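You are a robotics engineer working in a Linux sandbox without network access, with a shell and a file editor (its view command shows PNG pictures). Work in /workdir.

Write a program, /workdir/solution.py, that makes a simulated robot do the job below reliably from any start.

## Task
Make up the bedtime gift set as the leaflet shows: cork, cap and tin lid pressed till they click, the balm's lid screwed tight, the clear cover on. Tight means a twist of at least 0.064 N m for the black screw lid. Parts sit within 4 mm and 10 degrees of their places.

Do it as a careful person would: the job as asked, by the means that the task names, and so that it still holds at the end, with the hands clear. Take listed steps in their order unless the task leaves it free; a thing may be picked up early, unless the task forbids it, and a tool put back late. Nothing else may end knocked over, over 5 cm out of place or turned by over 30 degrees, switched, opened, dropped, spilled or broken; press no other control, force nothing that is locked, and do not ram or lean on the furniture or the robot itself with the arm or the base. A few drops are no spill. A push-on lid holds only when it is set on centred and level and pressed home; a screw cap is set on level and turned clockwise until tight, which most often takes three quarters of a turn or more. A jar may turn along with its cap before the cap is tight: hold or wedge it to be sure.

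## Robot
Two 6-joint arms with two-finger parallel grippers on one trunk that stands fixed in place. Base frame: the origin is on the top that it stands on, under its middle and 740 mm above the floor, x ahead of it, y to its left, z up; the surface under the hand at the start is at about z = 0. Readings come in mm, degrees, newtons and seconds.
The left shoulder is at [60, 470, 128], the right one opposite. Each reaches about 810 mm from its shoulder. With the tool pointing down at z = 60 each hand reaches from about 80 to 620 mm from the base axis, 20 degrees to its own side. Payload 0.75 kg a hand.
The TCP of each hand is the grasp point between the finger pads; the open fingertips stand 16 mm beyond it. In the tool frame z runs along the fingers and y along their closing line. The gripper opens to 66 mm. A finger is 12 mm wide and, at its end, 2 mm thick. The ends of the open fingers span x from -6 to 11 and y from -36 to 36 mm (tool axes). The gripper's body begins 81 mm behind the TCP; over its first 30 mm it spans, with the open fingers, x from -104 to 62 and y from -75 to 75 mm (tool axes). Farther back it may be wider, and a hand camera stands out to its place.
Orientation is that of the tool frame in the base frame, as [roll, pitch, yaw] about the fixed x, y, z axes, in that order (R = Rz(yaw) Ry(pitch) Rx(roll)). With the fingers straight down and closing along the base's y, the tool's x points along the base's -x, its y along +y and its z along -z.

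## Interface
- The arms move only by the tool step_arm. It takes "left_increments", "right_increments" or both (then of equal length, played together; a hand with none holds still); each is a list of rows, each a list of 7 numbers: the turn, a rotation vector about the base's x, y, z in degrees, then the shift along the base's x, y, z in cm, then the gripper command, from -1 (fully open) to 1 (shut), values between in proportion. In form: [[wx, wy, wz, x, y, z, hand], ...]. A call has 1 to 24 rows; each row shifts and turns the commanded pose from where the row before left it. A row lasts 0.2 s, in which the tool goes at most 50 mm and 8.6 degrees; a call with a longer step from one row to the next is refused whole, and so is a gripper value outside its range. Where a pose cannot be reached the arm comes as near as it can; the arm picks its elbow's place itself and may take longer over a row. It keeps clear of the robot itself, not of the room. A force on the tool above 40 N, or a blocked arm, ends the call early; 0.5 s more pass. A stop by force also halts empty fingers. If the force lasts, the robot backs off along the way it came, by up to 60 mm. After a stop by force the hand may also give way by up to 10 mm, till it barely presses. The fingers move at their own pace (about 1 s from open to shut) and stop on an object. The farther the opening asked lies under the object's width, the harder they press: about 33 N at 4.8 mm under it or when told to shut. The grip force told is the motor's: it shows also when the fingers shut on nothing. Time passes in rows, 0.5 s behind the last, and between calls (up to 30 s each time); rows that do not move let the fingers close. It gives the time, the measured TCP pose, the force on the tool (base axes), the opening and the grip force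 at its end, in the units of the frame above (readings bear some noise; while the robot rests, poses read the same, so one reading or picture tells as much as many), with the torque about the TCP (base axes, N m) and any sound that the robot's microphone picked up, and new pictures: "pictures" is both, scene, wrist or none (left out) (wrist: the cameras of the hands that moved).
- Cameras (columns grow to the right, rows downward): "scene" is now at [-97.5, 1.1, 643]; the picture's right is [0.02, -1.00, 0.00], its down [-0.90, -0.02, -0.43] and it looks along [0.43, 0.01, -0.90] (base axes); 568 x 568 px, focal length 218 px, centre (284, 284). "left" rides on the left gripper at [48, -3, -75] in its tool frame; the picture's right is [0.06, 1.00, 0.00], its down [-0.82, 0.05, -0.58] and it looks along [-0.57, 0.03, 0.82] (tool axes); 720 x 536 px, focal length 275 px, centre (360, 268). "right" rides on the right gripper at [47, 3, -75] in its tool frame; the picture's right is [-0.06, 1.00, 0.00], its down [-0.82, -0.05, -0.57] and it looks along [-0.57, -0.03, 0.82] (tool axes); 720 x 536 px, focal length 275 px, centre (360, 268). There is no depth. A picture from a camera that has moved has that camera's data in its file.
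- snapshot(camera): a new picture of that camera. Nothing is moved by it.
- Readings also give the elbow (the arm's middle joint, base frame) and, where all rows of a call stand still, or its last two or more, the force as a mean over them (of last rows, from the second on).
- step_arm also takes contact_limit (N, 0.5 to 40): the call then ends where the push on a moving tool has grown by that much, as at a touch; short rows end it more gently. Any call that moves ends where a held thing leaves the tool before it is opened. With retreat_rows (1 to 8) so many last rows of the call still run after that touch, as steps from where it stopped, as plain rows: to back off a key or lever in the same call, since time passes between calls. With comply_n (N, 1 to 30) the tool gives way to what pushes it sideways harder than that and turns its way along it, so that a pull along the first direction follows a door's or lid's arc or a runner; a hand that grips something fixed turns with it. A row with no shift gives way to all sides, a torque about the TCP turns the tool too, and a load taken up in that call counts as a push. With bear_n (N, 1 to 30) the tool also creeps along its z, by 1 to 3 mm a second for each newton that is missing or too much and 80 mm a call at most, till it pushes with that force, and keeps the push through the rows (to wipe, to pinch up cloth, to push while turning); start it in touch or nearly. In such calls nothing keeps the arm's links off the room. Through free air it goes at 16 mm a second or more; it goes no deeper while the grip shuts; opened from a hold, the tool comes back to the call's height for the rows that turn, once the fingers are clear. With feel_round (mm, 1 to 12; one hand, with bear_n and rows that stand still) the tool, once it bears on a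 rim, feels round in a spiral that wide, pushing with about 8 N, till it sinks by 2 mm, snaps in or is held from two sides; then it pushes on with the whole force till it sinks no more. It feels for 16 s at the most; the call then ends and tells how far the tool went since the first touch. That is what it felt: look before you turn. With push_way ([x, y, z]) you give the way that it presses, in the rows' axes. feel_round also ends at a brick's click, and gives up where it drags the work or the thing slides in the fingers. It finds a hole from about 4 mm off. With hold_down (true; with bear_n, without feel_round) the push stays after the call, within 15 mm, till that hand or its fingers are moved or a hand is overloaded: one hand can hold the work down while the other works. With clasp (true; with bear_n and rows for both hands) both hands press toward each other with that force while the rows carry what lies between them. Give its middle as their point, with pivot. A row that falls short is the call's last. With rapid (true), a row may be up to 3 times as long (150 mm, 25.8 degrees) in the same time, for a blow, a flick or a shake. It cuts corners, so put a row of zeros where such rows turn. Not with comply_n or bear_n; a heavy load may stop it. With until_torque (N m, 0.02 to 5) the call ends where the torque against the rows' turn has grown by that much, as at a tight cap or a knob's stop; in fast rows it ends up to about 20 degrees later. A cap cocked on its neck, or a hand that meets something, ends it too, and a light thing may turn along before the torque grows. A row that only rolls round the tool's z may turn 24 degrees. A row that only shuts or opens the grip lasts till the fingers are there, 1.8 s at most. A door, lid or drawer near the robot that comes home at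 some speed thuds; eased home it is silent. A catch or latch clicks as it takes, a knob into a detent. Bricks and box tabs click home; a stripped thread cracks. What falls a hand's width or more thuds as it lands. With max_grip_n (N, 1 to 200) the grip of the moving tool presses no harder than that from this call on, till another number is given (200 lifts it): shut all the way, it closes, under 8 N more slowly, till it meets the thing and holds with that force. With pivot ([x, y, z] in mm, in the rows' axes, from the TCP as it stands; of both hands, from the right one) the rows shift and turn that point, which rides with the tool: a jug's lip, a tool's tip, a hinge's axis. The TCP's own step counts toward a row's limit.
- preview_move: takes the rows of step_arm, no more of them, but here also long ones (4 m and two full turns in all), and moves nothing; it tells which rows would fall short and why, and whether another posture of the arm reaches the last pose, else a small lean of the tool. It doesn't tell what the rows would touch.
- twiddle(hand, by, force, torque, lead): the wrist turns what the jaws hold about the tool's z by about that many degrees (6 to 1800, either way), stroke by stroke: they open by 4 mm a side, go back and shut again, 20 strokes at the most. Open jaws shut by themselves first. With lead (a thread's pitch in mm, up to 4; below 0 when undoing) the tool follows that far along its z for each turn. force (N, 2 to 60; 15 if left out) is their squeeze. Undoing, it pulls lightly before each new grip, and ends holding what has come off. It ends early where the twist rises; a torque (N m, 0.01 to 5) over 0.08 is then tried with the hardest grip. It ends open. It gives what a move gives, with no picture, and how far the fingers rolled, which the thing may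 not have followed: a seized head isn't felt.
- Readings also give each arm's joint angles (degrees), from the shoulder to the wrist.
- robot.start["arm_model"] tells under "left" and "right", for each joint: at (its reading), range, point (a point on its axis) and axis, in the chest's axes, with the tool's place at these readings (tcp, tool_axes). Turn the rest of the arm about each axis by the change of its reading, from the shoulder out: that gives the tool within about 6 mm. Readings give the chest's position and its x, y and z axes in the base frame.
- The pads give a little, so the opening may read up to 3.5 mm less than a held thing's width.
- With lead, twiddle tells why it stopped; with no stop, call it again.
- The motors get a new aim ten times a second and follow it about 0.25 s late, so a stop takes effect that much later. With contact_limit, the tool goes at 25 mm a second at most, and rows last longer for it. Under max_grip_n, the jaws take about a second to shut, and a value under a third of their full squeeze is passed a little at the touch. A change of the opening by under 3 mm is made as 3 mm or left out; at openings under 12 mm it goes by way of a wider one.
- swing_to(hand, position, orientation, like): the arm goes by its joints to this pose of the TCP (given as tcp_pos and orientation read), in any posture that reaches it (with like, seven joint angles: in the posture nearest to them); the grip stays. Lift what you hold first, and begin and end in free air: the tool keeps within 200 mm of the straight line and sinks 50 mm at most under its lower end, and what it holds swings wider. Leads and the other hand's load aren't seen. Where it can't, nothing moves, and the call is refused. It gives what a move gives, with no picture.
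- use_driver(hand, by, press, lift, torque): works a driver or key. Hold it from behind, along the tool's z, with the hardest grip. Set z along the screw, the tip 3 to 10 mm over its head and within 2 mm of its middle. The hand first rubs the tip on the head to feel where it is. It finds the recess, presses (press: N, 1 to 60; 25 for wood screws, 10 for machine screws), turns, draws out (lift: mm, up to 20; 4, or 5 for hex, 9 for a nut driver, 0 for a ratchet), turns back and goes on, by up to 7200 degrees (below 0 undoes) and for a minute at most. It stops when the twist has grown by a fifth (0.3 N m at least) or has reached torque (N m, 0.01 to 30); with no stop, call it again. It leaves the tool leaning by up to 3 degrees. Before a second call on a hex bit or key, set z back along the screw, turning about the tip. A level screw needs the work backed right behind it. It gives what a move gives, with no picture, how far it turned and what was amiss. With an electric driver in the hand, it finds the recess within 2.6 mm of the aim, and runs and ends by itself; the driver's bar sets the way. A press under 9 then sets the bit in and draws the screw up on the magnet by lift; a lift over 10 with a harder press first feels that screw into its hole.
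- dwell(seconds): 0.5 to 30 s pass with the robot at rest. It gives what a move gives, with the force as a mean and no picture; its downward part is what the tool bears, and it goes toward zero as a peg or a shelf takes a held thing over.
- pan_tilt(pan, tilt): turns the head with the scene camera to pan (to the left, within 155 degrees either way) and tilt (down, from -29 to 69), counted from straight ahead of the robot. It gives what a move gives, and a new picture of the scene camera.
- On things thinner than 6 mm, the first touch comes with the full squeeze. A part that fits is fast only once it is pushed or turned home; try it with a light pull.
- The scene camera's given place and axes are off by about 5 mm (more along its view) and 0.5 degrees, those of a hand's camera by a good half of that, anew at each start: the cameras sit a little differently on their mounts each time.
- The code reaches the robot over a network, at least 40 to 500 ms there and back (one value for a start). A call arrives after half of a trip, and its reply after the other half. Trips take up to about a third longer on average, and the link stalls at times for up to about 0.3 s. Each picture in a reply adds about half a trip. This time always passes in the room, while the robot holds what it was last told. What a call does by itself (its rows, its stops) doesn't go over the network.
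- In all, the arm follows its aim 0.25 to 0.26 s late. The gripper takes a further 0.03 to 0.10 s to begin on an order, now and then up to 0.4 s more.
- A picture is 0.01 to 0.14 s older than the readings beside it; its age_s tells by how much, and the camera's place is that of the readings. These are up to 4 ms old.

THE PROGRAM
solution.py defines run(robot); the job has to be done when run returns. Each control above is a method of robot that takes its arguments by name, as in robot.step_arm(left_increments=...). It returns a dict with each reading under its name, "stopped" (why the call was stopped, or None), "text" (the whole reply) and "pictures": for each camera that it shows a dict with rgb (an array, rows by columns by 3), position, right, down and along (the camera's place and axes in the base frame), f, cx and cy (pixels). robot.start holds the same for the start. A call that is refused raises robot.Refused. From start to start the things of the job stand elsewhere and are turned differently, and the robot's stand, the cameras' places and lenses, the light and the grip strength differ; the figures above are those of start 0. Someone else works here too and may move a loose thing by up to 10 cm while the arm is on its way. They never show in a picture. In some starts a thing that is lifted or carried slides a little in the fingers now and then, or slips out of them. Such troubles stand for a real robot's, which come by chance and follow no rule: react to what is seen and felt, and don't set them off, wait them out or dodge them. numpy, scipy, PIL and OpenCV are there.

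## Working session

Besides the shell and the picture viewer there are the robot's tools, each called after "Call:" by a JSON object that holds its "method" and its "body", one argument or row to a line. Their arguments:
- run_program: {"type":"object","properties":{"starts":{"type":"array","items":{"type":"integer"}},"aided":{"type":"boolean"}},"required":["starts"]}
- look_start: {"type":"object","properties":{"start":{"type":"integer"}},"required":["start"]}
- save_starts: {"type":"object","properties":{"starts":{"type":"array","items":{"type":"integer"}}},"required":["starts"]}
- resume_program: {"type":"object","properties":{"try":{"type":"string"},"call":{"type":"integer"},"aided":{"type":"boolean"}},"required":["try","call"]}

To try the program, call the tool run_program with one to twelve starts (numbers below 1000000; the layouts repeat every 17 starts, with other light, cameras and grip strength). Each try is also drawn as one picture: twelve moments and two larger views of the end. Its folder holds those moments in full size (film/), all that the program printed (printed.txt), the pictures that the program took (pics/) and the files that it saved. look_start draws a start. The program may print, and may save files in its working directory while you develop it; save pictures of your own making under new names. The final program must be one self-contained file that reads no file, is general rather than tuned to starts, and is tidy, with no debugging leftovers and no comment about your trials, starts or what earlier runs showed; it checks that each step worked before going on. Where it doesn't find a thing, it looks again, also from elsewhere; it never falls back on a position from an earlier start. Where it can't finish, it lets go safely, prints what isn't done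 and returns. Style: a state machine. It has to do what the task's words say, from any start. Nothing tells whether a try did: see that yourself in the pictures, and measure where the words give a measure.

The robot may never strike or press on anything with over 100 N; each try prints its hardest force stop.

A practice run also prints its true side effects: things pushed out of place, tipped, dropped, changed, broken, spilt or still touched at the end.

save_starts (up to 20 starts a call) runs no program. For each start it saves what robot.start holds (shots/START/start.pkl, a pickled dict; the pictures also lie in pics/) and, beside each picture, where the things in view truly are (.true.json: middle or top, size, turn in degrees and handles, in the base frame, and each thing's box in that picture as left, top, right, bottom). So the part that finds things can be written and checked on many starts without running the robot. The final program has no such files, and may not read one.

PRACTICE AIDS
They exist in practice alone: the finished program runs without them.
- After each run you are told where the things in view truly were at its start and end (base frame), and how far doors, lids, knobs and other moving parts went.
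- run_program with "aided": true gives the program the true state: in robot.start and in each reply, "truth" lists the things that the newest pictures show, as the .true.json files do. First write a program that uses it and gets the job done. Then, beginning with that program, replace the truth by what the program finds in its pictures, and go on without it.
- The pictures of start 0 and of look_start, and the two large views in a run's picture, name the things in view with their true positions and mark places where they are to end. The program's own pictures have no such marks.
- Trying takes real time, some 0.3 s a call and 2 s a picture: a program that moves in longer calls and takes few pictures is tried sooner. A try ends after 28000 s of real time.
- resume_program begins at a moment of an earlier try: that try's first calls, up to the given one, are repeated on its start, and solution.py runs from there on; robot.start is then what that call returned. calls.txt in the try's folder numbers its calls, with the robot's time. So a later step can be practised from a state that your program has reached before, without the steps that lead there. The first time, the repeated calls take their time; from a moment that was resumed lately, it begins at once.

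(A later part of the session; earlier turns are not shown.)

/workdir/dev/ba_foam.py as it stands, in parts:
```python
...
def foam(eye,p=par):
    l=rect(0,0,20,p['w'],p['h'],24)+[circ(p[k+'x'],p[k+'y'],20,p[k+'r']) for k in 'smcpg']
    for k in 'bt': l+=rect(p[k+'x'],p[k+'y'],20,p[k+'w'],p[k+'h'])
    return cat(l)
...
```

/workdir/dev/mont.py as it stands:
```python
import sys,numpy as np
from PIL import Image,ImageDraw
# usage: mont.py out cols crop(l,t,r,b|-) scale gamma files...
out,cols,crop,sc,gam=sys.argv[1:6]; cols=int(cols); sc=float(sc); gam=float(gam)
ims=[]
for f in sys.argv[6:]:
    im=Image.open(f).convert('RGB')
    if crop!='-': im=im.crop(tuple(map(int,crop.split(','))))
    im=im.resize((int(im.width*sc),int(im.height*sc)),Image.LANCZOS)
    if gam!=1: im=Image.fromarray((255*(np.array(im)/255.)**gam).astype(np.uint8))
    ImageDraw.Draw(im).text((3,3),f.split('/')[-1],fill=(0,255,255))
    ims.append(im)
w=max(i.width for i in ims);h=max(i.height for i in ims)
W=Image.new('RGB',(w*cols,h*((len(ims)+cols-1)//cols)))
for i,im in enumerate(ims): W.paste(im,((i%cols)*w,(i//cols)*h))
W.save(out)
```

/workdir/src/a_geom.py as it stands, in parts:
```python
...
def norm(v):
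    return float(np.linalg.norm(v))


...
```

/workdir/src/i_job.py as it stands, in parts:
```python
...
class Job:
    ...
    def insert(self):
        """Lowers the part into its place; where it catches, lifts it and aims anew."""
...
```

Call:
{"method": "run_program", "body": {
  "starts": [70,72,75,76,83,87,89,92,93,100,103,111]
}}

```text
start 70: the program ran to its end; ended at 793 s after 301 calls; force stops 1, the hardest at 40 N; side effects: none; picture: runs/022_start70/film.png
truly, at the start (base frame, mm): purple gift box base middle [291.0, -63.0, 17.0], turned -96.0 degrees; pink foam insert middle [235.0, 236.0, 22.0], turned -90.0 degrees; bath salts jar middle [443.0, -425.0, 44.0], turned -84.0 degrees; pillow mist bottle middle [435.0, -341.0, 57.0], turned -84.0 degrees; travel candle tin middle [422.0, -262.0, 36.0], turned -84.0 degrees; purple roll-on oil middle [309.0, -444.0, 47.0], turned -84.0 degrees; green roll-on oil middle [356.0, -258.0, 47.0], turned -84.0 degrees; square balm jar middle [371.0, -387.0, 35.0], turned -76.0 degrees; teal tea caddy middle [362.0, -321.0, 42.0], turned -90.0 degrees; clear gift cover middle [403.0, 236.0, 73.0], turned -90.0 degrees; cork stopper middle [244.0, -445.0, 22.0], turned 96.0 degrees; white spray cap middle [233.0, -331.0, 25.0], turned 96.0 degrees; copper tin lid middle [292.0, -269.0, 18.0], turned 96.0 degrees; black screw lid middle [297.0, -369.0, 19.0], turned 96.0 degrees; gift goods board middle [335.0, -351.0, 6.0], turned -84.0 degrees; gift packaging board middle [323.0, 236.0, 6.0], turned -90.0 degrees
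truly, at the end (base frame, mm): purple gift box base middle [285.0, -62.0, 17.0], turned -97.0 degrees; pink foam insert middle [285.0, -63.0, 16.0], turned -97.0 degrees; bath salts jar middle [325.0, -1.0, 38.0], turned -97.0 degrees; pillow mist bottle middle [320.0, -65.0, 51.0], turned -97.0 degrees; travel candle tin middle [308.0, -129.0, 30.0], turned -97.0 degrees; purple roll-on oil middle [258.0, 17.0, 41.0], turned -97.0 degrees; green roll-on oil middle [253.0, -25.0, 41.0], turned -98.0 degrees; square balm jar middle [248.0, -77.0, 29.0], turned -98.0 degrees; teal tea caddy middle [241.0, -131.0, 36.0], turned -97.0 degrees; clear gift cover middle [286.0, -63.0, 67.0], turned -97.0 degrees; cork stopper middle [325.0, -1.0, 73.0], turned 143.0 degrees; white spray cap middle [320.0, -65.0, 88.0], turned 113.0 degrees; copper tin lid middle [308.0, -129.0, 52.0], turned 144.0 degrees; black screw lid middle [248.0, -77.0, 49.0], turned -23.0 degrees; gift goods board middle [335.0, -351.0, 6.0], turned -84.0 degrees; gift packaging board middle [323.0, 236.0, 6.0], turned -90.0 degrees
grasp: the left arm stopped: stopped in row 8 (left hand): the force on the tool passed its limit at 40 N (the readings are from after the stop); the commanded pose is now the measured one
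grasp: the fingers have missed the foam
grasp: the fingers have missed the foam
The gift set is made up.

start 72: the program ran to its end; ended at 741 s after 291 calls; force stops 0; side effects: none; picture: runs/022_start72/film.png
truly, at the start (base frame, mm): purple gift box base middle [317.0, 28.0, 17.0], turned -95.0 degrees; pink foam insert middle [275.0, 328.0, 22.0], turned -92.0 degrees; bath salts jar middle [431.0, -456.0, 44.0], turned -95.0 degrees; pillow mist bottle middle [438.0, -371.0, 57.0], turned -95.0 degrees; travel candle tin middle [440.0, -291.0, 36.0], turned -95.0 degrees; purple roll-on oil middle [296.0, -449.0, 47.0], turned -95.0 degrees; green roll-on oil middle [376.0, -275.0, 47.0], turned -95.0 degrees; square balm jar middle [367.0, -405.0, 35.0], turned -87.0 degrees; teal tea caddy middle [370.0, -338.0, 42.0], turned -100.0 degrees; clear gift cover middle [443.0, 323.0, 73.0], turned -92.0 degrees; cork stopper middle [231.0, -439.0, 22.0], turned 85.0 degrees; white spray cap middle [241.0, -324.0, 25.0], turned 85.0 degrees; copper tin lid middle [310.0, -275.0, 18.0], turned 85.0 degrees; black screw lid middle [297.0, -374.0, 19.0], turned 85.0 degrees; gift set leaflet middle [600.0, -30.0, 133.0], turned -90.0 degrees; gift packaging board middle [363.0, 326.0, 6.0], turned -92.0 degrees
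truly, at the end (base frame, mm): purple gift box base middle [312.0, 29.0, 17.0], turned -99.0 degrees; pink foam insert middle [312.0, 29.0, 16.0], turned -98.0 degrees; bath salts jar middle [352.0, 91.0, 38.0], turned -99.0 degrees; pillow mist bottle middle [346.0, 27.0, 51.0], turned -98.0 degrees; travel candle tin middle [333.0, -37.0, 30.0], turned -100.0 degrees; purple roll-on oil middle [286.0, 110.0, 41.0], turned -101.0 degrees; green roll-on oil middle [280.0, 66.0, 41.0], turned -101.0 degrees; square balm jar middle [275.0, 15.0, 29.0], turned -99.0 degrees; teal tea caddy middle [267.0, -38.0, 36.0], turned -99.0 degrees; clear gift cover middle [313.0, 29.0, 67.0], turned -98.0 degrees; cork stopper middle [352.0, 91.0, 73.0], turned -125.0 degrees; white spray cap middle [346.0, 27.0, 88.0], turned 109.0 degrees; copper tin lid middle [333.0, -37.0, 52.0], turned 155.0 degrees; black screw lid middle [275.0, 15.0, 49.0], turned -69.0 degrees; gift goods board middle [338.0, -363.0, 6.0], turned -95.0 degrees; gift packaging board middle [363.0, 326.0, 6.0], turned -92.0 degrees
regrip: the fingers do not get round the screw lid
The gift set is made up.

start 75: the program ran to its end; ended at 705 s after 278 calls; force stops 0; side effects: none; picture: runs/022_start75/film.png
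truly, at the start (base frame, mm): purple gift box base middle [261.0, -52.0, 17.0], turned -74.0 degrees; pink foam insert middle [208.0, 261.0, 22.0], turned -85.0 degrees; bath salts jar middle [418.0, -461.0, 44.0], turned -91.0 degrees; pillow mist bottle middle [419.0, -376.0, 57.0], turned -91.0 degrees; travel candle tin middle [415.0, -295.0, 36.0], turned -91.0 degrees; purple roll-on oil middle [283.0, -464.0, 47.0], turned -91.0 degrees; green roll-on oil middle [351.0, -285.0, 47.0], turned -91.0 degrees; square balm jar middle [351.0, -415.0, 35.0], turned -83.0 degrees; teal tea caddy middle [350.0, -348.0, 42.0], turned -96.0 degrees; clear gift cover middle [375.0, 275.0, 73.0], turned -85.0 degrees; cork stopper middle [218.0, -458.0, 22.0], turned 89.0 degrees; white spray cap middle [220.0, -343.0, 25.0], turned 89.0 degrees; copper tin lid middle [286.0, -289.0, 18.0], turned 89.0 degrees; black screw lid middle [279.0, -389.0, 19.0], turned 89.0 degrees; gift goods board middle [319.0, -374.0, 6.0], turned -91.0 degrees; gift set leaflet middle [592.0, -16.0, 133.0], turned -88.0 degrees
truly, at the end (base frame, mm): purple gift box base middle [256.0, -57.0, 17.0], turned -76.0 degrees; pink foam insert middle [255.0, -58.0, 16.0], turned -76.0 degrees; bath salts jar middle [269.0, 14.0, 38.0], turned -76.0 degrees; pillow mist bottle middle [287.0, -48.0, 51.0], turned -76.0 degrees; travel candle tin middle [298.0, -112.0, 30.0], turned -76.0 degrees; purple roll-on oil middle [202.0, 8.0, 41.0], turned -75.0 degrees; green roll-on oil middle [211.0, -34.0, 41.0], turned -75.0 degrees; square balm jar middle [226.0, -85.0, 29.0], turned -79.0 degrees; teal tea caddy middle [238.0, -137.0, 36.0], turned -76.0 degrees; clear gift cover middle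 [256.0, -57.0, 67.0], turned -77.0 degrees; cork stopper middle [269.0, 14.0, 73.0], turned 149.0 degrees; white spray cap middle [287.0, -48.0, 88.0], turned 122.0 degrees; copper tin lid middle [298.0, -112.0, 52.0], turned 58.0 degrees; black screw lid middle [226.0, -85.0, 49.0], turned -5.0 degrees; gift goods board middle [319.0, -374.0, 6.0], turned -91.0 degrees; gift packaging board middle [295.0, 268.0, 6.0], turned -85.0 degrees
The gift set is made up.

start 76: the program ran to its end; ended at 656 s after 267 calls; force stops 0; side effects: none; picture: runs/022_start76/film.png
truly, at the start (base frame, mm): purple gift box base middle [248.0, -59.0, 17.0], turned -72.0 degrees; pink foam insert middle [219.0, 283.0, 22.0], turned -100.0 degrees; bath salts jar middle [449.0, -472.0, 44.0], turned -90.0 degrees; pillow mist bottle middle [449.0, -387.0, 57.0], turned -90.0 degrees; travel candle tin middle [444.0, -307.0, 36.0], turned -90.0 degrees; purple roll-on oil middle [314.0, -476.0, 47.0], turned -90.0 degrees; green roll-on oil middle [379.0, -296.0, 47.0], turned -90.0 degrees; square balm jar middle [381.0, -426.0, 35.0], turned -82.0 degrees; teal tea caddy middle [379.0, -359.0, 42.0], turned -96.0 degrees; clear gift cover middle [385.0, 253.0, 73.0], turned -100.0 degrees; cork stopper middle [249.0, -471.0, 22.0], turned 90.0 degrees; white spray cap middle [249.0, -356.0, 25.0], turned 90.0 degrees; copper tin lid middle [314.0, -301.0, 18.0], turned 90.0 degrees; black screw lid middle [309.0, -401.0, 19.0], turned 90.0 degrees; gift packaging board middle [306.0, 267.0, 6.0], turned -100.0 degrees; gift set leaflet middle [600.0, -30.0, 133.0], turned -90.0 degrees
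truly, at the end (base frame, mm): purple gift box base middle [244.0, -65.0, 17.0], turned -75.0 degrees; pink foam insert middle [244.0, -66.0, 16.0], turned -76.0 degrees; bath salts jar middle [257.0, 6.0, 38.0], turned -75.0 degrees; pillow mist bottle middle [277.0, -56.0, 51.0], turned -75.0 degrees; travel candle tin middle [289.0, -120.0, 30.0], turned -77.0 degrees; purple roll-on oil middle [190.0, -1.0, 41.0], turned -75.0 degrees; green roll-on oil middle [199.0, -42.0, 41.0], turned -76.0 degrees; square balm jar middle [214.0, -92.0, 29.0], turned -76.0 degrees; teal tea caddy middle [228.0, -145.0, 36.0], turned -76.0 degrees; clear gift cover middle [245.0, -65.0, 67.0], turned -75.0 degrees; cork stopper middle [257.0, 6.0, 73.0], turned 164.0 degrees; white spray cap middle [277.0, -56.0, 88.0], turned 129.0 degrees; copper tin lid middle [289.0, -120.0, 52.0], turned 135.0 degrees; black screw lid middle [214.0, -92.0, 49.0], turned -15.0 degrees; gift goods board middle [349.0, -386.0, 6.0], turned -90.0 degrees; gift packaging board middle [306.0, 267.0, 6.0], turned -100.0 degrees
The gift set is made up.

start 83: the program ran to its end; ended at 659 s after 281 calls; force stops 0; side effects: none; picture: runs/022_start83/film.png
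truly, at the start (base frame, mm): purple gift box base middle [248.0, -80.0, 17.0], turned -107.0 degrees; pink foam insert middle [232.0, 236.0, 22.0], turned -89.0 degrees; bath salts jar middle [428.0, -475.0, 44.0], turned -91.0 degrees; pillow mist bottle middle [430.0, -390.0, 57.0], turned -91.0 degrees; travel candle tin middle [427.0, -310.0, 36.0], turned -91.0 degrees; purple roll-on oil middle [293.0, -476.0, 47.0], turned -91.0 degrees; green roll-on oil middle [363.0, -298.0, 47.0], turned -91.0 degrees; square balm jar middle [361.0, -428.0, 35.0], turned -83.0 degrees; teal tea caddy middle [361.0, -361.0, 42.0], turned -97.0 degrees; clear gift cover middle [400.0, 239.0, 73.0], turned -89.0 degrees; cork stopper middle [228.0, -470.0, 22.0], turned 89.0 degrees; white spray cap middle [231.0, -355.0, 25.0], turned 89.0 degrees; copper tin lid middle [298.0, -302.0, 18.0], turned 89.0 degrees; black screw lid middle [290.0, -401.0, 19.0], turned 89.0 degrees; gift goods board middle [330.0, -387.0, 6.0], turned -91.0 degrees; gift packaging board middle [320.0, 238.0, 6.0], turned -89.0 degrees
truly, at the end (base frame, mm): purple gift box base middle [245.0, -83.0, 17.0], turned -108.0 degrees; pink foam insert middle [244.0, -83.0, 16.0], turned -108.0 degrees; bath salts jar middle [294.0, -30.0, 38.0], turned -109.0 degrees; pillow mist bottle middle [277.0, -91.0, 51.0], turned -107.0 degrees; travel candle tin middle [253.0, -153.0, 30.0], turned -108.0 degrees; purple roll-on oil middle [233.0, 1.0, 41.0], turned -108.0 degrees; green roll-on oil middle [219.0, -41.0, 41.0], turned -115.0 degrees; square balm jar middle [205.0, -90.0, 29.0], turned -111.0 degrees; teal tea caddy middle [188.0, -141.0, 36.0], turned -108.0 degrees; clear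 gift cover middle [246.0, -85.0, 67.0], turned -108.0 degrees; cork stopper middle [294.0, -30.0, 73.0], turned 102.0 degrees; white spray cap middle [277.0, -91.0, 88.0], turned 118.0 degrees; copper tin lid middle [253.0, -153.0, 52.0], turned 72.0 degrees; black screw lid middle [205.0, -90.0, 49.0], turned -16.0 degrees; gift goods board middle [330.0, -387.0, 6.0], turned -91.0 degrees; gift packaging board middle [320.0, 238.0, 6.0], turned -89.0 degrees
The mist bottle has slid in the fingers; it is taken anew.
The gift set is made up.

start 87: the program ran to its end; ended at 652 s after 275 calls; force stops 0; side effects: none; picture: runs/022_start87/film.png
truly, at the start (base frame, mm): purple gift box base middle [291.0, -63.0, 17.0], turned -96.0 degrees; pink foam insert middle [235.0, 236.0, 22.0], turned -90.0 degrees; bath salts jar middle [443.0, -425.0, 44.0], turned -84.0 degrees; pillow mist bottle middle [435.0, -341.0, 57.0], turned -84.0 degrees; travel candle tin middle [422.0, -262.0, 36.0], turned -84.0 degrees; purple roll-on oil middle [309.0, -444.0, 47.0], turned -84.0 degrees; green roll-on oil middle [356.0, -258.0, 47.0], turned -84.0 degrees; square balm jar middle [371.0, -387.0, 35.0], turned -76.0 degrees; teal tea caddy middle [362.0, -321.0, 42.0], turned -90.0 degrees; clear gift cover middle [403.0, 236.0, 73.0], turned -90.0 degrees; cork stopper middle [244.0, -445.0, 22.0], turned 96.0 degrees; white spray cap middle [233.0, -331.0, 25.0], turned 96.0 degrees; copper tin lid middle [292.0, -269.0, 18.0], turned 96.0 degrees; black screw lid middle [297.0, -369.0, 19.0], turned 96.0 degrees; gift goods board middle [335.0, -351.0, 6.0], turned -84.0 degrees; gift packaging board middle [323.0, 236.0, 6.0],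 turned -90.0 degrees
truly, at the end (base frame, mm): purple gift box base middle [285.0, -65.0, 17.0], turned -98.0 degrees; pink foam insert middle [285.0, -65.0, 16.0], turned -99.0 degrees; bath salts jar middle [326.0, -3.0, 38.0], turned -98.0 degrees; pillow mist bottle middle [318.0, -67.0, 51.0], turned -98.0 degrees; travel candle tin middle [306.0, -132.0, 30.0], turned -98.0 degrees; purple roll-on oil middle [260.0, 16.0, 41.0], turned -99.0 degrees; green roll-on oil middle [254.0, -27.0, 41.0], turned -99.0 degrees; square balm jar middle [248.0, -79.0, 29.0], turned -101.0 degrees; teal tea caddy middle [239.0, -131.0, 36.0], turned -98.0 degrees; clear gift cover middle [286.0, -66.0, 67.0], turned -98.0 degrees; cork stopper middle [326.0, -3.0, 73.0], turned 142.0 degrees; white spray cap middle [318.0, -67.0, 88.0], turned 179.0 degrees; copper tin lid middle [306.0, -132.0, 52.0], turned 51.0 degrees; black screw lid middle [248.0, -79.0, 49.0], turned -26.0 degrees; gift goods board middle [335.0, -351.0, 6.0], turned -84.0 degrees; gift packaging board middle [323.0, 236.0, 6.0], turned -90.0 degrees
The gift set is made up.

start 89: the program ran to its end; ended at 807 s after 311 calls; force stops 0; side effects: none; picture: runs/022_start89/film.png
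truly, at the start (base frame, mm): purple gift box base middle [317.0, 28.0, 17.0], turned -95.0 degrees; pink foam insert middle [275.0, 328.0, 22.0], turned -92.0 degrees; bath salts jar middle [431.0, -456.0, 44.0], turned -95.0 degrees; pillow mist bottle middle [438.0, -371.0, 57.0], turned -95.0 degrees; travel candle tin middle [439.0, -291.0, 36.0], turned -95.0 degrees; purple roll-on oil middle [296.0, -449.0, 47.0], turned -95.0 degrees; green roll-on oil middle [376.0, -276.0, 47.0], turned -95.0 degrees; square balm jar middle [367.0, -405.0, 35.0], turned -87.0 degrees; teal tea caddy middle [370.0, -338.0, 42.0], turned -100.0 degrees; clear gift cover middle [443.0, 323.0, 73.0], turned -92.0 degrees; cork stopper middle [231.0, -439.0, 22.0], turned 85.0 degrees; white spray cap middle [241.0, -324.0, 25.0], turned 85.0 degrees; copper tin lid middle [310.0, -275.0, 18.0], turned 85.0 degrees; black screw lid middle [297.0, -374.0, 19.0], turned 85.0 degrees; gift goods board middle [338.0, -363.0, 6.0], turned -95.0 degrees; gift set leaflet middle [600.0, -30.0, 133.0], turned -90.0 degrees
truly, at the end (base frame, mm): purple gift box base middle [313.0, 26.0, 17.0], turned -97.0 degrees; pink foam insert middle [313.0, 27.0, 16.0], turned -97.0 degrees; bath salts jar middle [353.0, 88.0, 38.0], turned -98.0 degrees; pillow mist bottle middle [347.0, 24.0, 51.0], turned -96.0 degrees; travel candle tin middle [336.0, -40.0, 30.0], turned -94.0 degrees; purple roll-on oil middle [285.0, 108.0, 41.0], turned -96.0 degrees; green roll-on oil middle [281.0, 64.0, 41.0], turned -96.0 degrees; square balm jar middle [277.0, 12.0, 29.0], turned -97.0 degrees; teal tea caddy middle [270.0, -42.0, 36.0], turned -97.0 degrees; clear gift cover middle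 [313.0, 24.0, 67.0], turned -97.0 degrees; cork stopper middle [353.0, 88.0, 73.0], turned -126.0 degrees; white spray cap middle [347.0, 24.0, 88.0], turned 97.0 degrees; copper tin lid middle [336.0, -40.0, 52.0], turned 71.0 degrees; black screw lid middle [277.0, 12.0, 49.0], turned -68.0 degrees; gift goods board middle [338.0, -363.0, 6.0], turned -95.0 degrees; gift packaging board middle [363.0, 325.0, 6.0], turned -92.0 degrees
carry: the right arm stopped: stopped in row 7 (right hand): the held thing left the tool; the commanded pose is now the measured one
carry: the right arm stopped: stopped in row 5 (right hand): the held thing left the tool; the commanded pose is now the measured one
The gift set is made up.

start 92: the program ran to its end; ended at 650 s after 269 calls; force stops 0; side effects: none; picture: runs/022_start92/film.png
truly, at the start (base frame, mm): purple gift box base middle [261.0, -52.0, 17.0], turned -73.0 degrees; pink foam insert middle [208.0, 261.0, 22.0], turned -85.0 degrees; bath salts jar middle [418.0, -460.0, 44.0], turned -91.0 degrees; pillow mist bottle middle [419.0, -375.0, 57.0], turned -91.0 degrees; travel candle tin middle [416.0, -295.0, 36.0], turned -91.0 degrees; purple roll-on oil middle [283.0, -464.0, 47.0], turned -91.0 degrees; green roll-on oil middle [351.0, -284.0, 47.0], turned -91.0 degrees; square balm jar middle [351.0, -414.0, 35.0], turned -83.0 degrees; teal tea caddy middle [350.0, -347.0, 42.0], turned -96.0 degrees; clear gift cover middle [375.0, 275.0, 73.0], turned -85.0 degrees; cork stopper middle [218.0, -458.0, 22.0], turned 89.0 degrees; white spray cap middle [220.0, -343.0, 25.0], turned 89.0 degrees; copper tin lid middle [286.0, -289.0, 18.0], turned 89.0 degrees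; black screw lid middle [279.0, -388.0, 19.0], turned 89.0 degrees; gift goods board middle [319.0, -374.0, 6.0], turned -91.0 degrees; gift set leaflet middle [592.0, -16.0, 133.0], turned -88.0 degrees
truly, at the end (base frame, mm): purple gift box base middle [258.0, -56.0, 17.0], turned -74.0 degrees; pink foam insert middle [258.0, -56.0, 16.0], turned -74.0 degrees; bath salts jar middle [269.0, 16.0, 38.0], turned -75.0 degrees; pillow mist bottle middle [290.0, -45.0, 51.0], turned -74.0 degrees; travel candle tin middle [304.0, -108.0, 30.0], turned -74.0 degrees; purple roll-on oil middle [202.0, 8.0, 41.0], turned -76.0 degrees; green roll-on oil middle [213.0, -34.0, 41.0], turned -74.0 degrees; square balm jar middle [229.0, -83.0, 29.0], turned -77.0 degrees; teal tea caddy middle [243.0, -135.0, 36.0], turned -74.0 degrees; clear gift cover middle [257.0, -58.0, 67.0], turned -74.0 degrees; cork stopper middle [269.0, 16.0, 73.0], turned 150.0 degrees; white spray cap middle [290.0, -45.0, 88.0], turned 118.0 degrees; copper tin lid middle [304.0, -108.0, 52.0], turned 120.0 degrees; black screw lid middle [229.0, -83.0, 49.0], turned 28.0 degrees; gift goods board middle [319.0, -374.0, 6.0], turned -91.0 degrees; gift packaging board middle [295.0, 268.0, 6.0], turned -85.0 degrees
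The gift set is made up.

start 93: the program ran to its end; ended at 643 s after 221 calls; force stops 0; side effects: none; picture: runs/022_start93/film.png
truly, at the start (base frame, mm): purple gift box base middle [248.0, -59.0, 17.0], turned -72.0 degrees; pink foam insert middle [219.0, 283.0, 22.0], turned -100.0 degrees; bath salts jar middle [448.0, -472.0, 44.0], turned -90.0 degrees; pillow mist bottle middle [449.0, -387.0, 57.0], turned -90.0 degrees; travel candle tin middle [444.0, -307.0, 36.0], turned -90.0 degrees; purple roll-on oil middle [313.0, -476.0, 47.0], turned -90.0 degrees; green roll-on oil middle [379.0, -297.0, 47.0], turned -90.0 degrees; square balm jar middle [381.0, -427.0, 35.0], turned -82.0 degrees; teal tea caddy middle [379.0, -360.0, 42.0], turned -96.0 degrees; clear gift cover middle [385.0, 253.0, 73.0], turned -100.0 degrees; cork stopper middle [248.0, -471.0, 22.0], turned 90.0 degrees; white spray cap middle [249.0, -356.0, 25.0], turned 90.0 degrees; copper tin lid middle [314.0, -301.0, 18.0], turned 90.0 degrees; black screw lid middle [309.0, -401.0, 19.0], turned 90.0 degrees; gift packaging board middle [306.0, 267.0, 6.0], turned -100.0 degrees; gift goods board middle [349.0, -386.0, 6.0], turned -90.0 degrees
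truly, at the end (base frame, mm): purple gift box base middle [243.0, -63.0, 17.0], turned -73.0 degrees; pink foam insert middle [242.0, -64.0, 16.0], turned -73.0 degrees; bath salts jar middle [251.0, 8.0, 38.0], turned -74.0 degrees; pillow mist bottle middle [273.0, -53.0, 51.0], turned -74.0 degrees; travel candle tin middle [288.0, -116.0, 30.0], turned -75.0 degrees; purple roll-on oil middle [313.0, -476.0, 47.0], turned -90.0 degrees; green roll-on oil middle [379.0, -297.0, 47.0], turned -90.0 degrees; square balm jar middle [211.0, -92.0, 36.0], turned -163.0 degrees; teal tea caddy middle [379.0, -360.0, 42.0], turned -96.0 degrees; clear gift cover middle [385.0, 253.0, 73.0], turned -100.0 degrees; cork stopper middle [251.0, 8.0, 73.0], turned 158.0 degrees; white spray cap middle [273.0, -53.0, 88.0], turned 108.0 degrees; copper tin lid middle [288.0, -116.0, 52.0], turned 30.0 degrees; black screw lid middle [309.0, -401.0, 19.0], turned 90.0 degrees; gift goods board middle [349.0, -386.0, 6.0], turned -90.0 degrees; gift packaging board middle [306.0, 267.0, 6.0], turned -100.0 degrees
carry: the right arm stopped: stopped in row 6 (right hand): the held thing left the tool; the commanded pose is now the measured one
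grasp: the balm jar is not between the fingers
grasp: the balm jar is not between the fingers
grasp: the fingers have missed the balm jar
grasp: the fingers have missed the balm jar
inspect: the balm jar does not sit in its place
approach: no grip on the balm jar leaves room for the hand
Not done: balm jar, tea caddy, screw lid, green roll-on, purple roll-on, cover

start 100: the program ran to its end; ended at 753 s after 277 calls; force stops 0; side effects: none; picture: runs/022_start100/film.png
truly, at the start (base frame, mm): purple gift box base middle [248.0, -80.0, 17.0], turned -107.0 degrees; pink foam insert middle [232.0, 236.0, 22.0], turned -89.0 degrees; bath salts jar middle [428.0, -475.0, 44.0], turned -91.0 degrees; pillow mist bottle middle [431.0, -390.0, 57.0], turned -91.0 degrees; travel candle tin middle [428.0, -310.0, 36.0], turned -91.0 degrees; purple roll-on oil middle [293.0, -476.0, 47.0], turned -91.0 degrees; green roll-on oil middle [363.0, -298.0, 47.0], turned -91.0 degrees; square balm jar middle [362.0, -428.0, 35.0], turned -83.0 degrees; teal tea caddy middle [361.0, -361.0, 42.0], turned -97.0 degrees; clear gift cover middle [400.0, 240.0, 73.0], turned -89.0 degrees; cork stopper middle [229.0, -470.0, 22.0], turned 89.0 degrees; white spray cap middle [231.0, -355.0, 25.0], turned 89.0 degrees; copper tin lid middle [298.0, -301.0, 18.0], turned 89.0 degrees; black screw lid middle [290.0, -401.0, 19.0], turned 89.0 degrees; gift packaging board middle [320.0, 238.0, 6.0], turned -89.0 degrees; gift goods board middle [331.0, -387.0, 6.0], turned -91.0 degrees
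truly, at the end (base frame, mm): purple gift box base middle [247.0, -82.0, 17.0], turned -103.0 degrees; pink foam insert middle [246.0, -82.0, 16.0], turned -103.0 degrees; bath salts jar middle [292.0, -26.0, 38.0], turned -103.0 degrees; pillow mist bottle middle [280.0, -87.0, 51.0], turned -103.0 degrees; travel candle tin middle [261.0, -150.0, 30.0], turned -103.0 degrees; purple roll-on oil middle [226.0, 0.0, 41.0], turned -103.0 degrees; green roll-on oil middle [217.0, -41.0, 41.0], turned -103.0 degrees; square balm jar middle [207.0, -93.0, 29.0], turned -104.0 degrees; teal tea caddy middle [195.0, -145.0, 36.0], turned -103.0 degrees; clear gift cover middle [249.0, -83.0, 67.0], turned -103.0 degrees; cork stopper middle [292.0, -26.0, 73.0], turned 123.0 degrees; white spray cap middle [280.0, -87.0, 88.0], turned 124.0 degrees; copper tin lid middle [261.0, -150.0, 52.0], turned 122.0 degrees; black screw lid middle [207.0, -93.0, 49.0], turned -29.0 degrees; gift goods board middle [331.0, -387.0, 6.0], turned -91.0 degrees; gift packaging board middle [320.0, 238.0, 6.0], turned -89.0 degrees
The gift set is made up.

start 103: the program ran to its end; ended at 824 s after 289 calls; force stops 1, the hardest at 40 N; side effects: none; picture: runs/022_start103/film.png
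truly, at the start (base frame, mm): purple gift box base middle [303.0, 37.0, 17.0], turned -108.0 degrees; pink foam insert middle [238.0, 341.0, 22.0], turned -96.0 degrees; bath salts jar middle [433.0, -424.0, 44.0], turned -83.0 degrees; pillow mist bottle middle [423.0, -339.0, 57.0], turned -83.0 degrees; travel candle tin middle [409.0, -261.0, 36.0], turned -83.0 degrees; purple roll-on oil middle [300.0, -445.0, 47.0], turned -83.0 degrees; green roll-on oil middle [343.0, -258.0, 47.0], turned -83.0 degrees; square balm jar middle [360.0, -387.0, 35.0], turned -75.0 degrees; teal tea caddy middle [351.0, -321.0, 42.0], turned -89.0 degrees; clear gift cover middle [405.0, 324.0, 73.0], turned -96.0 degrees; cork stopper middle [235.0, -447.0, 22.0], turned 97.0 degrees; white spray cap middle [221.0, -333.0, 25.0], turned 97.0 degrees; copper tin lid middle [279.0, -271.0, 18.0], turned 97.0 degrees; black screw lid middle [286.0, -371.0, 19.0], turned 97.0 degrees; gift goods board middle [324.0, -351.0, 6.0], turned -83.0 degrees; gift set leaflet middle [593.0, -53.0, 133.0], turned -90.0 degrees
truly, at the end (base frame, mm): purple gift box base middle [302.0, 38.0, 17.0], turned -108.0 degrees; pink foam insert middle [302.0, 37.0, 16.0], turned -108.0 degrees; bath salts jar middle [353.0, 91.0, 38.0], turned -110.0 degrees; pillow mist bottle middle [336.0, 29.0, 51.0], turned -110.0 degrees; travel candle tin middle [312.0, -32.0, 30.0], turned -110.0 degrees; purple roll-on oil middle [290.0, 121.0, 41.0], turned -111.0 degrees; green roll-on oil middle [278.0, 81.0, 41.0], turned -109.0 degrees; square balm jar middle [263.0, 30.0, 29.0], turned -110.0 degrees; teal tea caddy middle [247.0, -21.0, 36.0], turned -108.0 degrees; clear gift cover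 middle [301.0, 40.0, 67.0], turned -108.0 degrees; cork stopper middle [353.0, 91.0, 73.0], turned -125.0 degrees; white spray cap middle [336.0, 29.0, 88.0], turned 120.0 degrees; copper tin lid middle [312.0, -32.0, 52.0], turned 116.0 degrees; black screw lid middle [263.0, 30.0, 49.0], turned -23.0 degrees; gift goods board middle [324.0, -351.0, 6.0], turned -83.0 degrees; gift packaging board middle [325.0, 332.0, 6.0], turned -96.0 degrees
grasp: the left arm stopped: stopped in row 8 (left hand): the force on the tool passed its limit at 40 N (the readings are from after the stop); the commanded pose is now the measured one
regrip: the fingers do not get round the screw lid
The gift set is made up.

start 111: the program ran to its end; ended at 682 s after 267 calls; force stops 0; side effects: none; picture: runs/022_start111/film.png
truly, at the start (base frame, mm): purple gift box base middle [256.0, -53.0, 17.0], turned -95.0 degrees; pink foam insert middle [208.0, 228.0, 22.0], turned -92.0 degrees; bath salts jar middle [429.0, -426.0, 44.0], turned -87.0 degrees; pillow mist bottle middle [425.0, -341.0, 57.0], turned -87.0 degrees; travel candle tin middle [416.0, -262.0, 36.0], turned -87.0 degrees; purple roll-on oil middle [294.0, -438.0, 47.0], turned -87.0 degrees; green roll-on oil middle [351.0, -255.0, 47.0], turned -87.0 degrees; square balm jar middle [359.0, -385.0, 35.0], turned -79.0 degrees; teal tea caddy middle [354.0, -318.0, 42.0], turned -93.0 degrees; clear gift cover middle [375.0, 222.0, 73.0], turned -92.0 degrees; cork stopper middle [229.0, -436.0, 22.0], turned 93.0 degrees; white spray cap middle [224.0, -321.0, 25.0], turned 93.0 degrees; copper tin lid middle [286.0, -263.0, 18.0], turned 93.0 degrees; black screw lid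 middle [286.0, -363.0, 19.0], turned 93.0 degrees; gift goods board middle [325.0, -346.0, 6.0], turned -87.0 degrees; gift packaging board middle [295.0, 225.0, 6.0], turned -92.0 degrees
truly, at the end (base frame, mm): purple gift box base middle [254.0, -58.0, 17.0], turned -97.0 degrees; pink foam insert middle [253.0, -59.0, 16.0], turned -97.0 degrees; bath salts jar middle [293.0, 3.0, 38.0], turned -98.0 degrees; pillow mist bottle middle [288.0, -61.0, 51.0], turned -97.0 degrees; travel candle tin middle [276.0, -125.0, 30.0], turned -96.0 degrees; purple roll-on oil middle [226.0, 21.0, 41.0], turned -97.0 degrees; green roll-on oil middle [220.0, -21.0, 41.0], turned -97.0 degrees; square balm jar middle [216.0, -74.0, 29.0], turned -99.0 degrees; teal tea caddy middle [210.0, -127.0, 36.0], turned -97.0 degrees; clear gift cover middle [256.0, -59.0, 67.0], turned -97.0 degrees; cork stopper middle [293.0, 3.0, 73.0], turned 67.0 degrees; white spray cap middle [288.0, -61.0, 88.0], turned 98.0 degrees; copper tin lid middle [276.0, -125.0, 52.0], turned 129.0 degrees; black screw lid middle [216.0, -74.0, 49.0], turned -25.0 degrees; gift goods board middle [325.0, -346.0, 6.0], turned -87.0 degrees; gift packaging board middle [295.0, 225.0, 6.0], turned -92.0 degrees
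The gift set is made up.
```

```bash
cd /workdir
cat > dev/measure.py <<'E'
import numpy as np
HOLES=[(31,66),(34,2),(30,-63),(-37,76),(-37,33),(-35,-19),(-35,-73)]
# box, foam, salts, mist, candle, purple, green, balm, caddy, cover : x y yaw
def report(D):
    for s,t in D.items():
        a=np.array(t.split(),float).reshape(-1,3); box,foam,cover=a[0],a[1],a[9]
        out=[]
        for ref in (foam,box):
            th=np.radians(ref[2]+90); R=np.array([[np.cos(th),-np.sin(th)],[np.sin(th),np.cos(th)]])
            out.append(max(np.linalg.norm(p[:2]-ref[:2]-R@h) for p,h in zip(a[2:9],np.array(HOLES))))
        print(s,'goods vs foam %.1f, vs box %.1f mm; yaw %.0f deg; foam %.1f, cover %.1f mm'%(*out,np.abs((a[1:,2]-box[2]+90)%180-90).max(),np.linalg.norm(foam[:2]-box[:2]),np.linalg.norm(cover[:2]-box[:2])))
E
cat > tmp/m22.py <<'E'
import sys; sys.path.insert(0,'dev')
from measure import report
report({
70:"285 -62 -97 285 -63 -97 325 -1 -97 320 -65 -97 308 -129 -97 258 17 -97 253 -25 -98 248 -77 -98 241 -131 -97 286 -63 -97",
72:"312 29 -99 312 29 -98 352 91 -99 346 27 -98 333 -37 -100 286 110 -101 280 66 -101 275 15 -99 267 -38 -99 313 29 -98",
75:"256 -57 -76 255 -58 -76 269 14 -76 287 -48 -76 298 -112 -76 202 8 -75 211 -34 -75 226 -85 -79 238 -137 -76 256 -57 -77",
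76:"244 -65 -75 244 -66 -76 257 6 -75 277 -56 -75 289 -120 -77 190 -1 -75 199 -42 -76 214 -92 -76 228 -145 -76 245 -65 -75",
83:"245 -83 -108 244 -83 -108 294 -30 -109 277 -91 -107 253 -153 -108 233 1 -108 219 -41 -115 205 -90 -111 188 -141 -108 246 -85 -108",
87:"285 -65 -98 285 -65 -99 326 -3 -98 318 -67 -98 306 -132 -98 260 16 -99 254 -27 -99 248 -79 -101 239 -131 -98 286 -66 -98",
89:"313 26 -97 313 27 -97 353 88 -98 347 24 -96 336 -40 -94 285 108 -96 281 64 -96 277 12 -97 270 -42 -97 313 24 -97",
92:"258 -56 -74 258 -56 -74 269 16 -75 290 -45 -74 304 -108 -74 202 8 -76 213 -34 -74 229 -83 -77 243 -135 -74 257 -58 -74",
100:"247 -82 -103 246 -82 -103 292 -26 -103 280 -87 -103 261 -150 -103 226 0 -103 217 -41 -103 207 -93 -104 195 -145 -103 249 -83 -103",
103:"302 38 -108 302 37 -108 353 91 -110 336 29 -110 312 -32 -110 290 121 -111 278 81 -109 263 30 -110 247 -21 -108 301 40 -108",
111:"254 -58 -97 253 -59 -97 293 3 -98 288 -61 -97 276 -125 -96 226 21 -97 220 -21 -97 216 -74 -99 210 -127 -97 256 -59 -97"})
E
python3 tmp/m22.py; for s in 93 70 103; do ls runs/022_start$s/pics | grep png | sed 's/.png//' | tr '\n' ' '; echo; done
```

```text
70 goods vs foam 1.2, vs box 1.4 mm; yaw 1 deg; foam 1.0, cover 1.4 mm
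72 goods vs foam 1.0, vs box 1.9 mm; yaw 2 deg; foam 0.0, cover 1.0 mm
75 goods vs foam 1.8, vs box 2.6 mm; yaw 3 deg; foam 1.4, cover 0.0 mm
76 goods vs foam 1.5, vs box 1.9 mm; yaw 2 deg; foam 1.0, cover 1.0 mm
83 goods vs foam 0.8, vs box 1.3 mm; yaw 7 deg; foam 1.0, cover 2.2 mm
87 goods vs foam 1.7, vs box 1.8 mm; yaw 3 deg; foam 0.0, cover 1.4 mm
89 goods vs foam 1.4, vs box 2.1 mm; yaw 3 deg; foam 1.0, cover 2.0 mm
92 goods vs foam 1.7, vs box 1.7 mm; yaw 3 deg; foam 0.0, cover 2.2 mm
100 goods vs foam 1.6, vs box 2.1 mm; yaw 1 deg; foam 1.0, cover 2.2 mm
103 goods vs foam 1.5, vs box 1.2 mm; yaw 3 deg; foam 1.0, cover 2.2 mm
111 goods vs foam 1.2, vs box 1.7 mm; yaw 2 deg; foam 1.4, cover 2.2 mm
000_left 000_right 000_scene 006_scene 007_right 008_right 010_right 014_left 015_left 017_left 019_left 020_left 023_left 024_left 027_left 030_left 032_left 036_left 039_right 040_right 043_right 044_right 047_right 048_right 051_right 053_right 054_right 056_right 062_right 063_right 066_right 067_right 074_right 076_right 078_right 079_right 082_right 083_right 085_right 087_right 089_right 091_right 093_right 094_right 096_right 098_right 100_right 102_right 105_right 116_right 117_right 118_right 121_right 122_right 124_right 125_right 129_right 131_right 133_right 137_right 139_right 150_right 151_right 152_right 154_right 156_right 158_right 160_right 162_right 173_right 174_right 176_right 178_right 179_right 182_right 184_right 185_right 187_right 190_right 191_right 192_right 195_right 197_right 198_right 202_right 203_right 206_right 207_right 211_right 212_right 214_right 215_right 217_right 218_right 220_right 221_right 225_right 226_right 228_right 229_right 232_right 233_right 235_right 237_right 240_right 241_right 244_right 245_right 246_right 249_right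 250_right 252_right 253_right 254_right 255_right 256_right 257_right 260_left 
000_left 000_right 000_scene 006_scene 007_right 008_right 010_right 014_left 015_left 017_left 018_left 020_left 026_left 028_left 029_left 031_left 040_left 041_left 048_left 049_left 052_left 053_left 056_left 057_left 060_left 063_left 065_right 067_right 072_right 074_right 076_right 079_right 081_right 082_right 084_right 086_right 087_right 090_right 091_right 093_right 096_right 097_right 098_right 104_right 105_right 107_right 109_right 111_right 113_right 114_right 116_right 119_right 120_right 122_right 124_right 127_right 129_right 140_right 141_right 143_right 146_right 147_right 149_right 150_right 154_right 157_right 168_right 169_right 170_right 173_right 174_right 176_right 177_right 179_right 182_right 195_right 196_right 197_right 202_right 203_right 206_right 207_right 210_right 212_right 213_right 214_right 216_right 219_right 220_right 222_right 223_right 225_right 228_right 229_right 230_right 236_right 237_right 240_right 241_right 245_right 257_right 258_right 259_right 278_right 279_right 280_right 298_right 299_right 300_right 302_right 303_right 306_right 307_right 309_right 311_right 312_right 313_right 318_right 319_right 322_right 323_right 326_right 328_right 330_left 331_left 333_left 334_left 337_left 338_left 339_left 340_left 342_left 344_left 
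000_left 000_right 000_scene 006_scene 007_right 008_right 010_right 014_left 015_left 017_left 021_right 024_left 025_left 029_left 032_left 035_left 036_left 042_left 043_left 046_left 049_left 053_left 057_right 058_right 061_right 062_right 065_right 066_right 069_right 071_right 072_right 074_right 076_right 077_right 080_right 081_right 085_right 087_right 088_right 090_right 092_right 093_right 096_right 097_right 100_right 104_right 105_right 106_right 108_right 110_right 112_right 113_right 115_right 118_right 128_right 129_right 130_right 132_right 133_right 136_right 138_right 140_right 154_right 157_right 158_right 161_right 163_right 166_right 167_right 169_right 171_right 179_right 180_right 181_right 183_right 184_right 187_right 188_right 191_right 193_right 194_right 196_right 197_right 198_right 199_right 204_right 205_right 208_right 209_right 211_right 213_right 214_right 215_right 218_right 219_right 221_right 224_right 236_right 237_right 238_right 243_right 244_right 245_right 269_right 270_right 271_right 290_right 291_right 292_right 294_right 295_right 297_right 300_right 302_right 303_right 304_right 307_right 308_right 310_right 312_right 315_right 317_left 318_left 320_left 321_left 323_left 324_left 325_left 326_left 328_left 330_left 332_left 
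```

View /workdir/runs/022_start93/film.png

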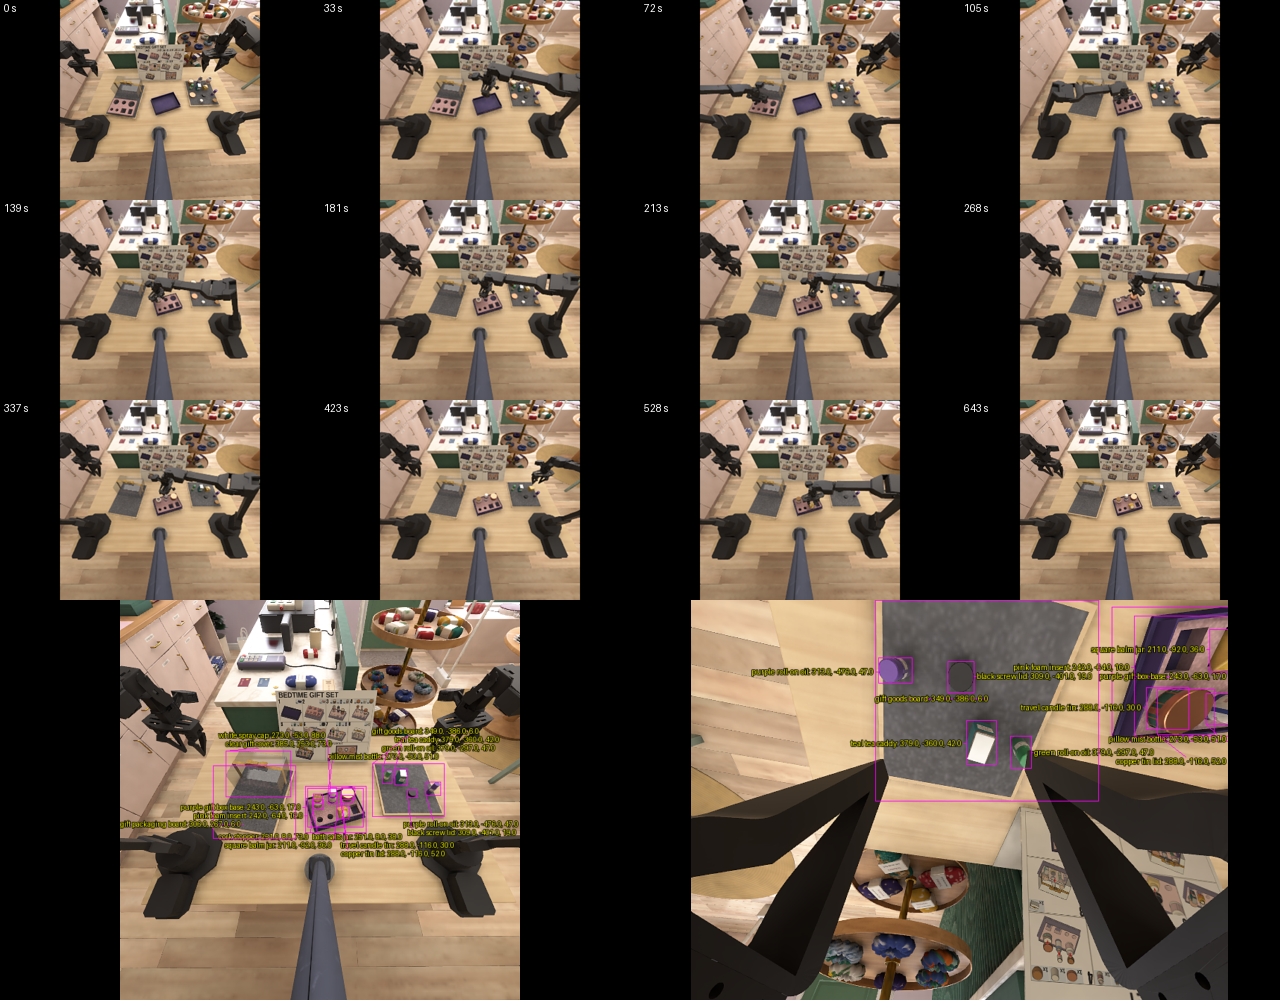

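```bash
cd /workdir; R=runs/022_start93/pics; python3 dev/mont.py tmp/a93.png 5 160,30,560,330 0.72 1 $R/{178,179,182,184,185,187,190,191,192,195,197,198,202,203,206,207,211,212,214,215,217,218,220,221,225,226,228,229,232,233}_right.png; python3 dev/mont.py tmp/b93.png 5 160,30,560,330 0.72 1 $R/{235,237,240,241,244,245,246,249,250,252,253,254,255,256,257}_right.png;  R=runs/022_start70/pics; python3 dev/mont.py tmp/a70.png 4 - 0.45 1 $R/{018,020,026,028,029,031,040,041,048,049,052,053}_left.png;  R=runs/022_start103/pics; python3 dev/mont.py tmp/a103.png 4 - 0.45 1 $R/{017_left,021_right,024_left,025_left,029_left,032_left,035_left,036_left}.png
```

```text
(no output)
```

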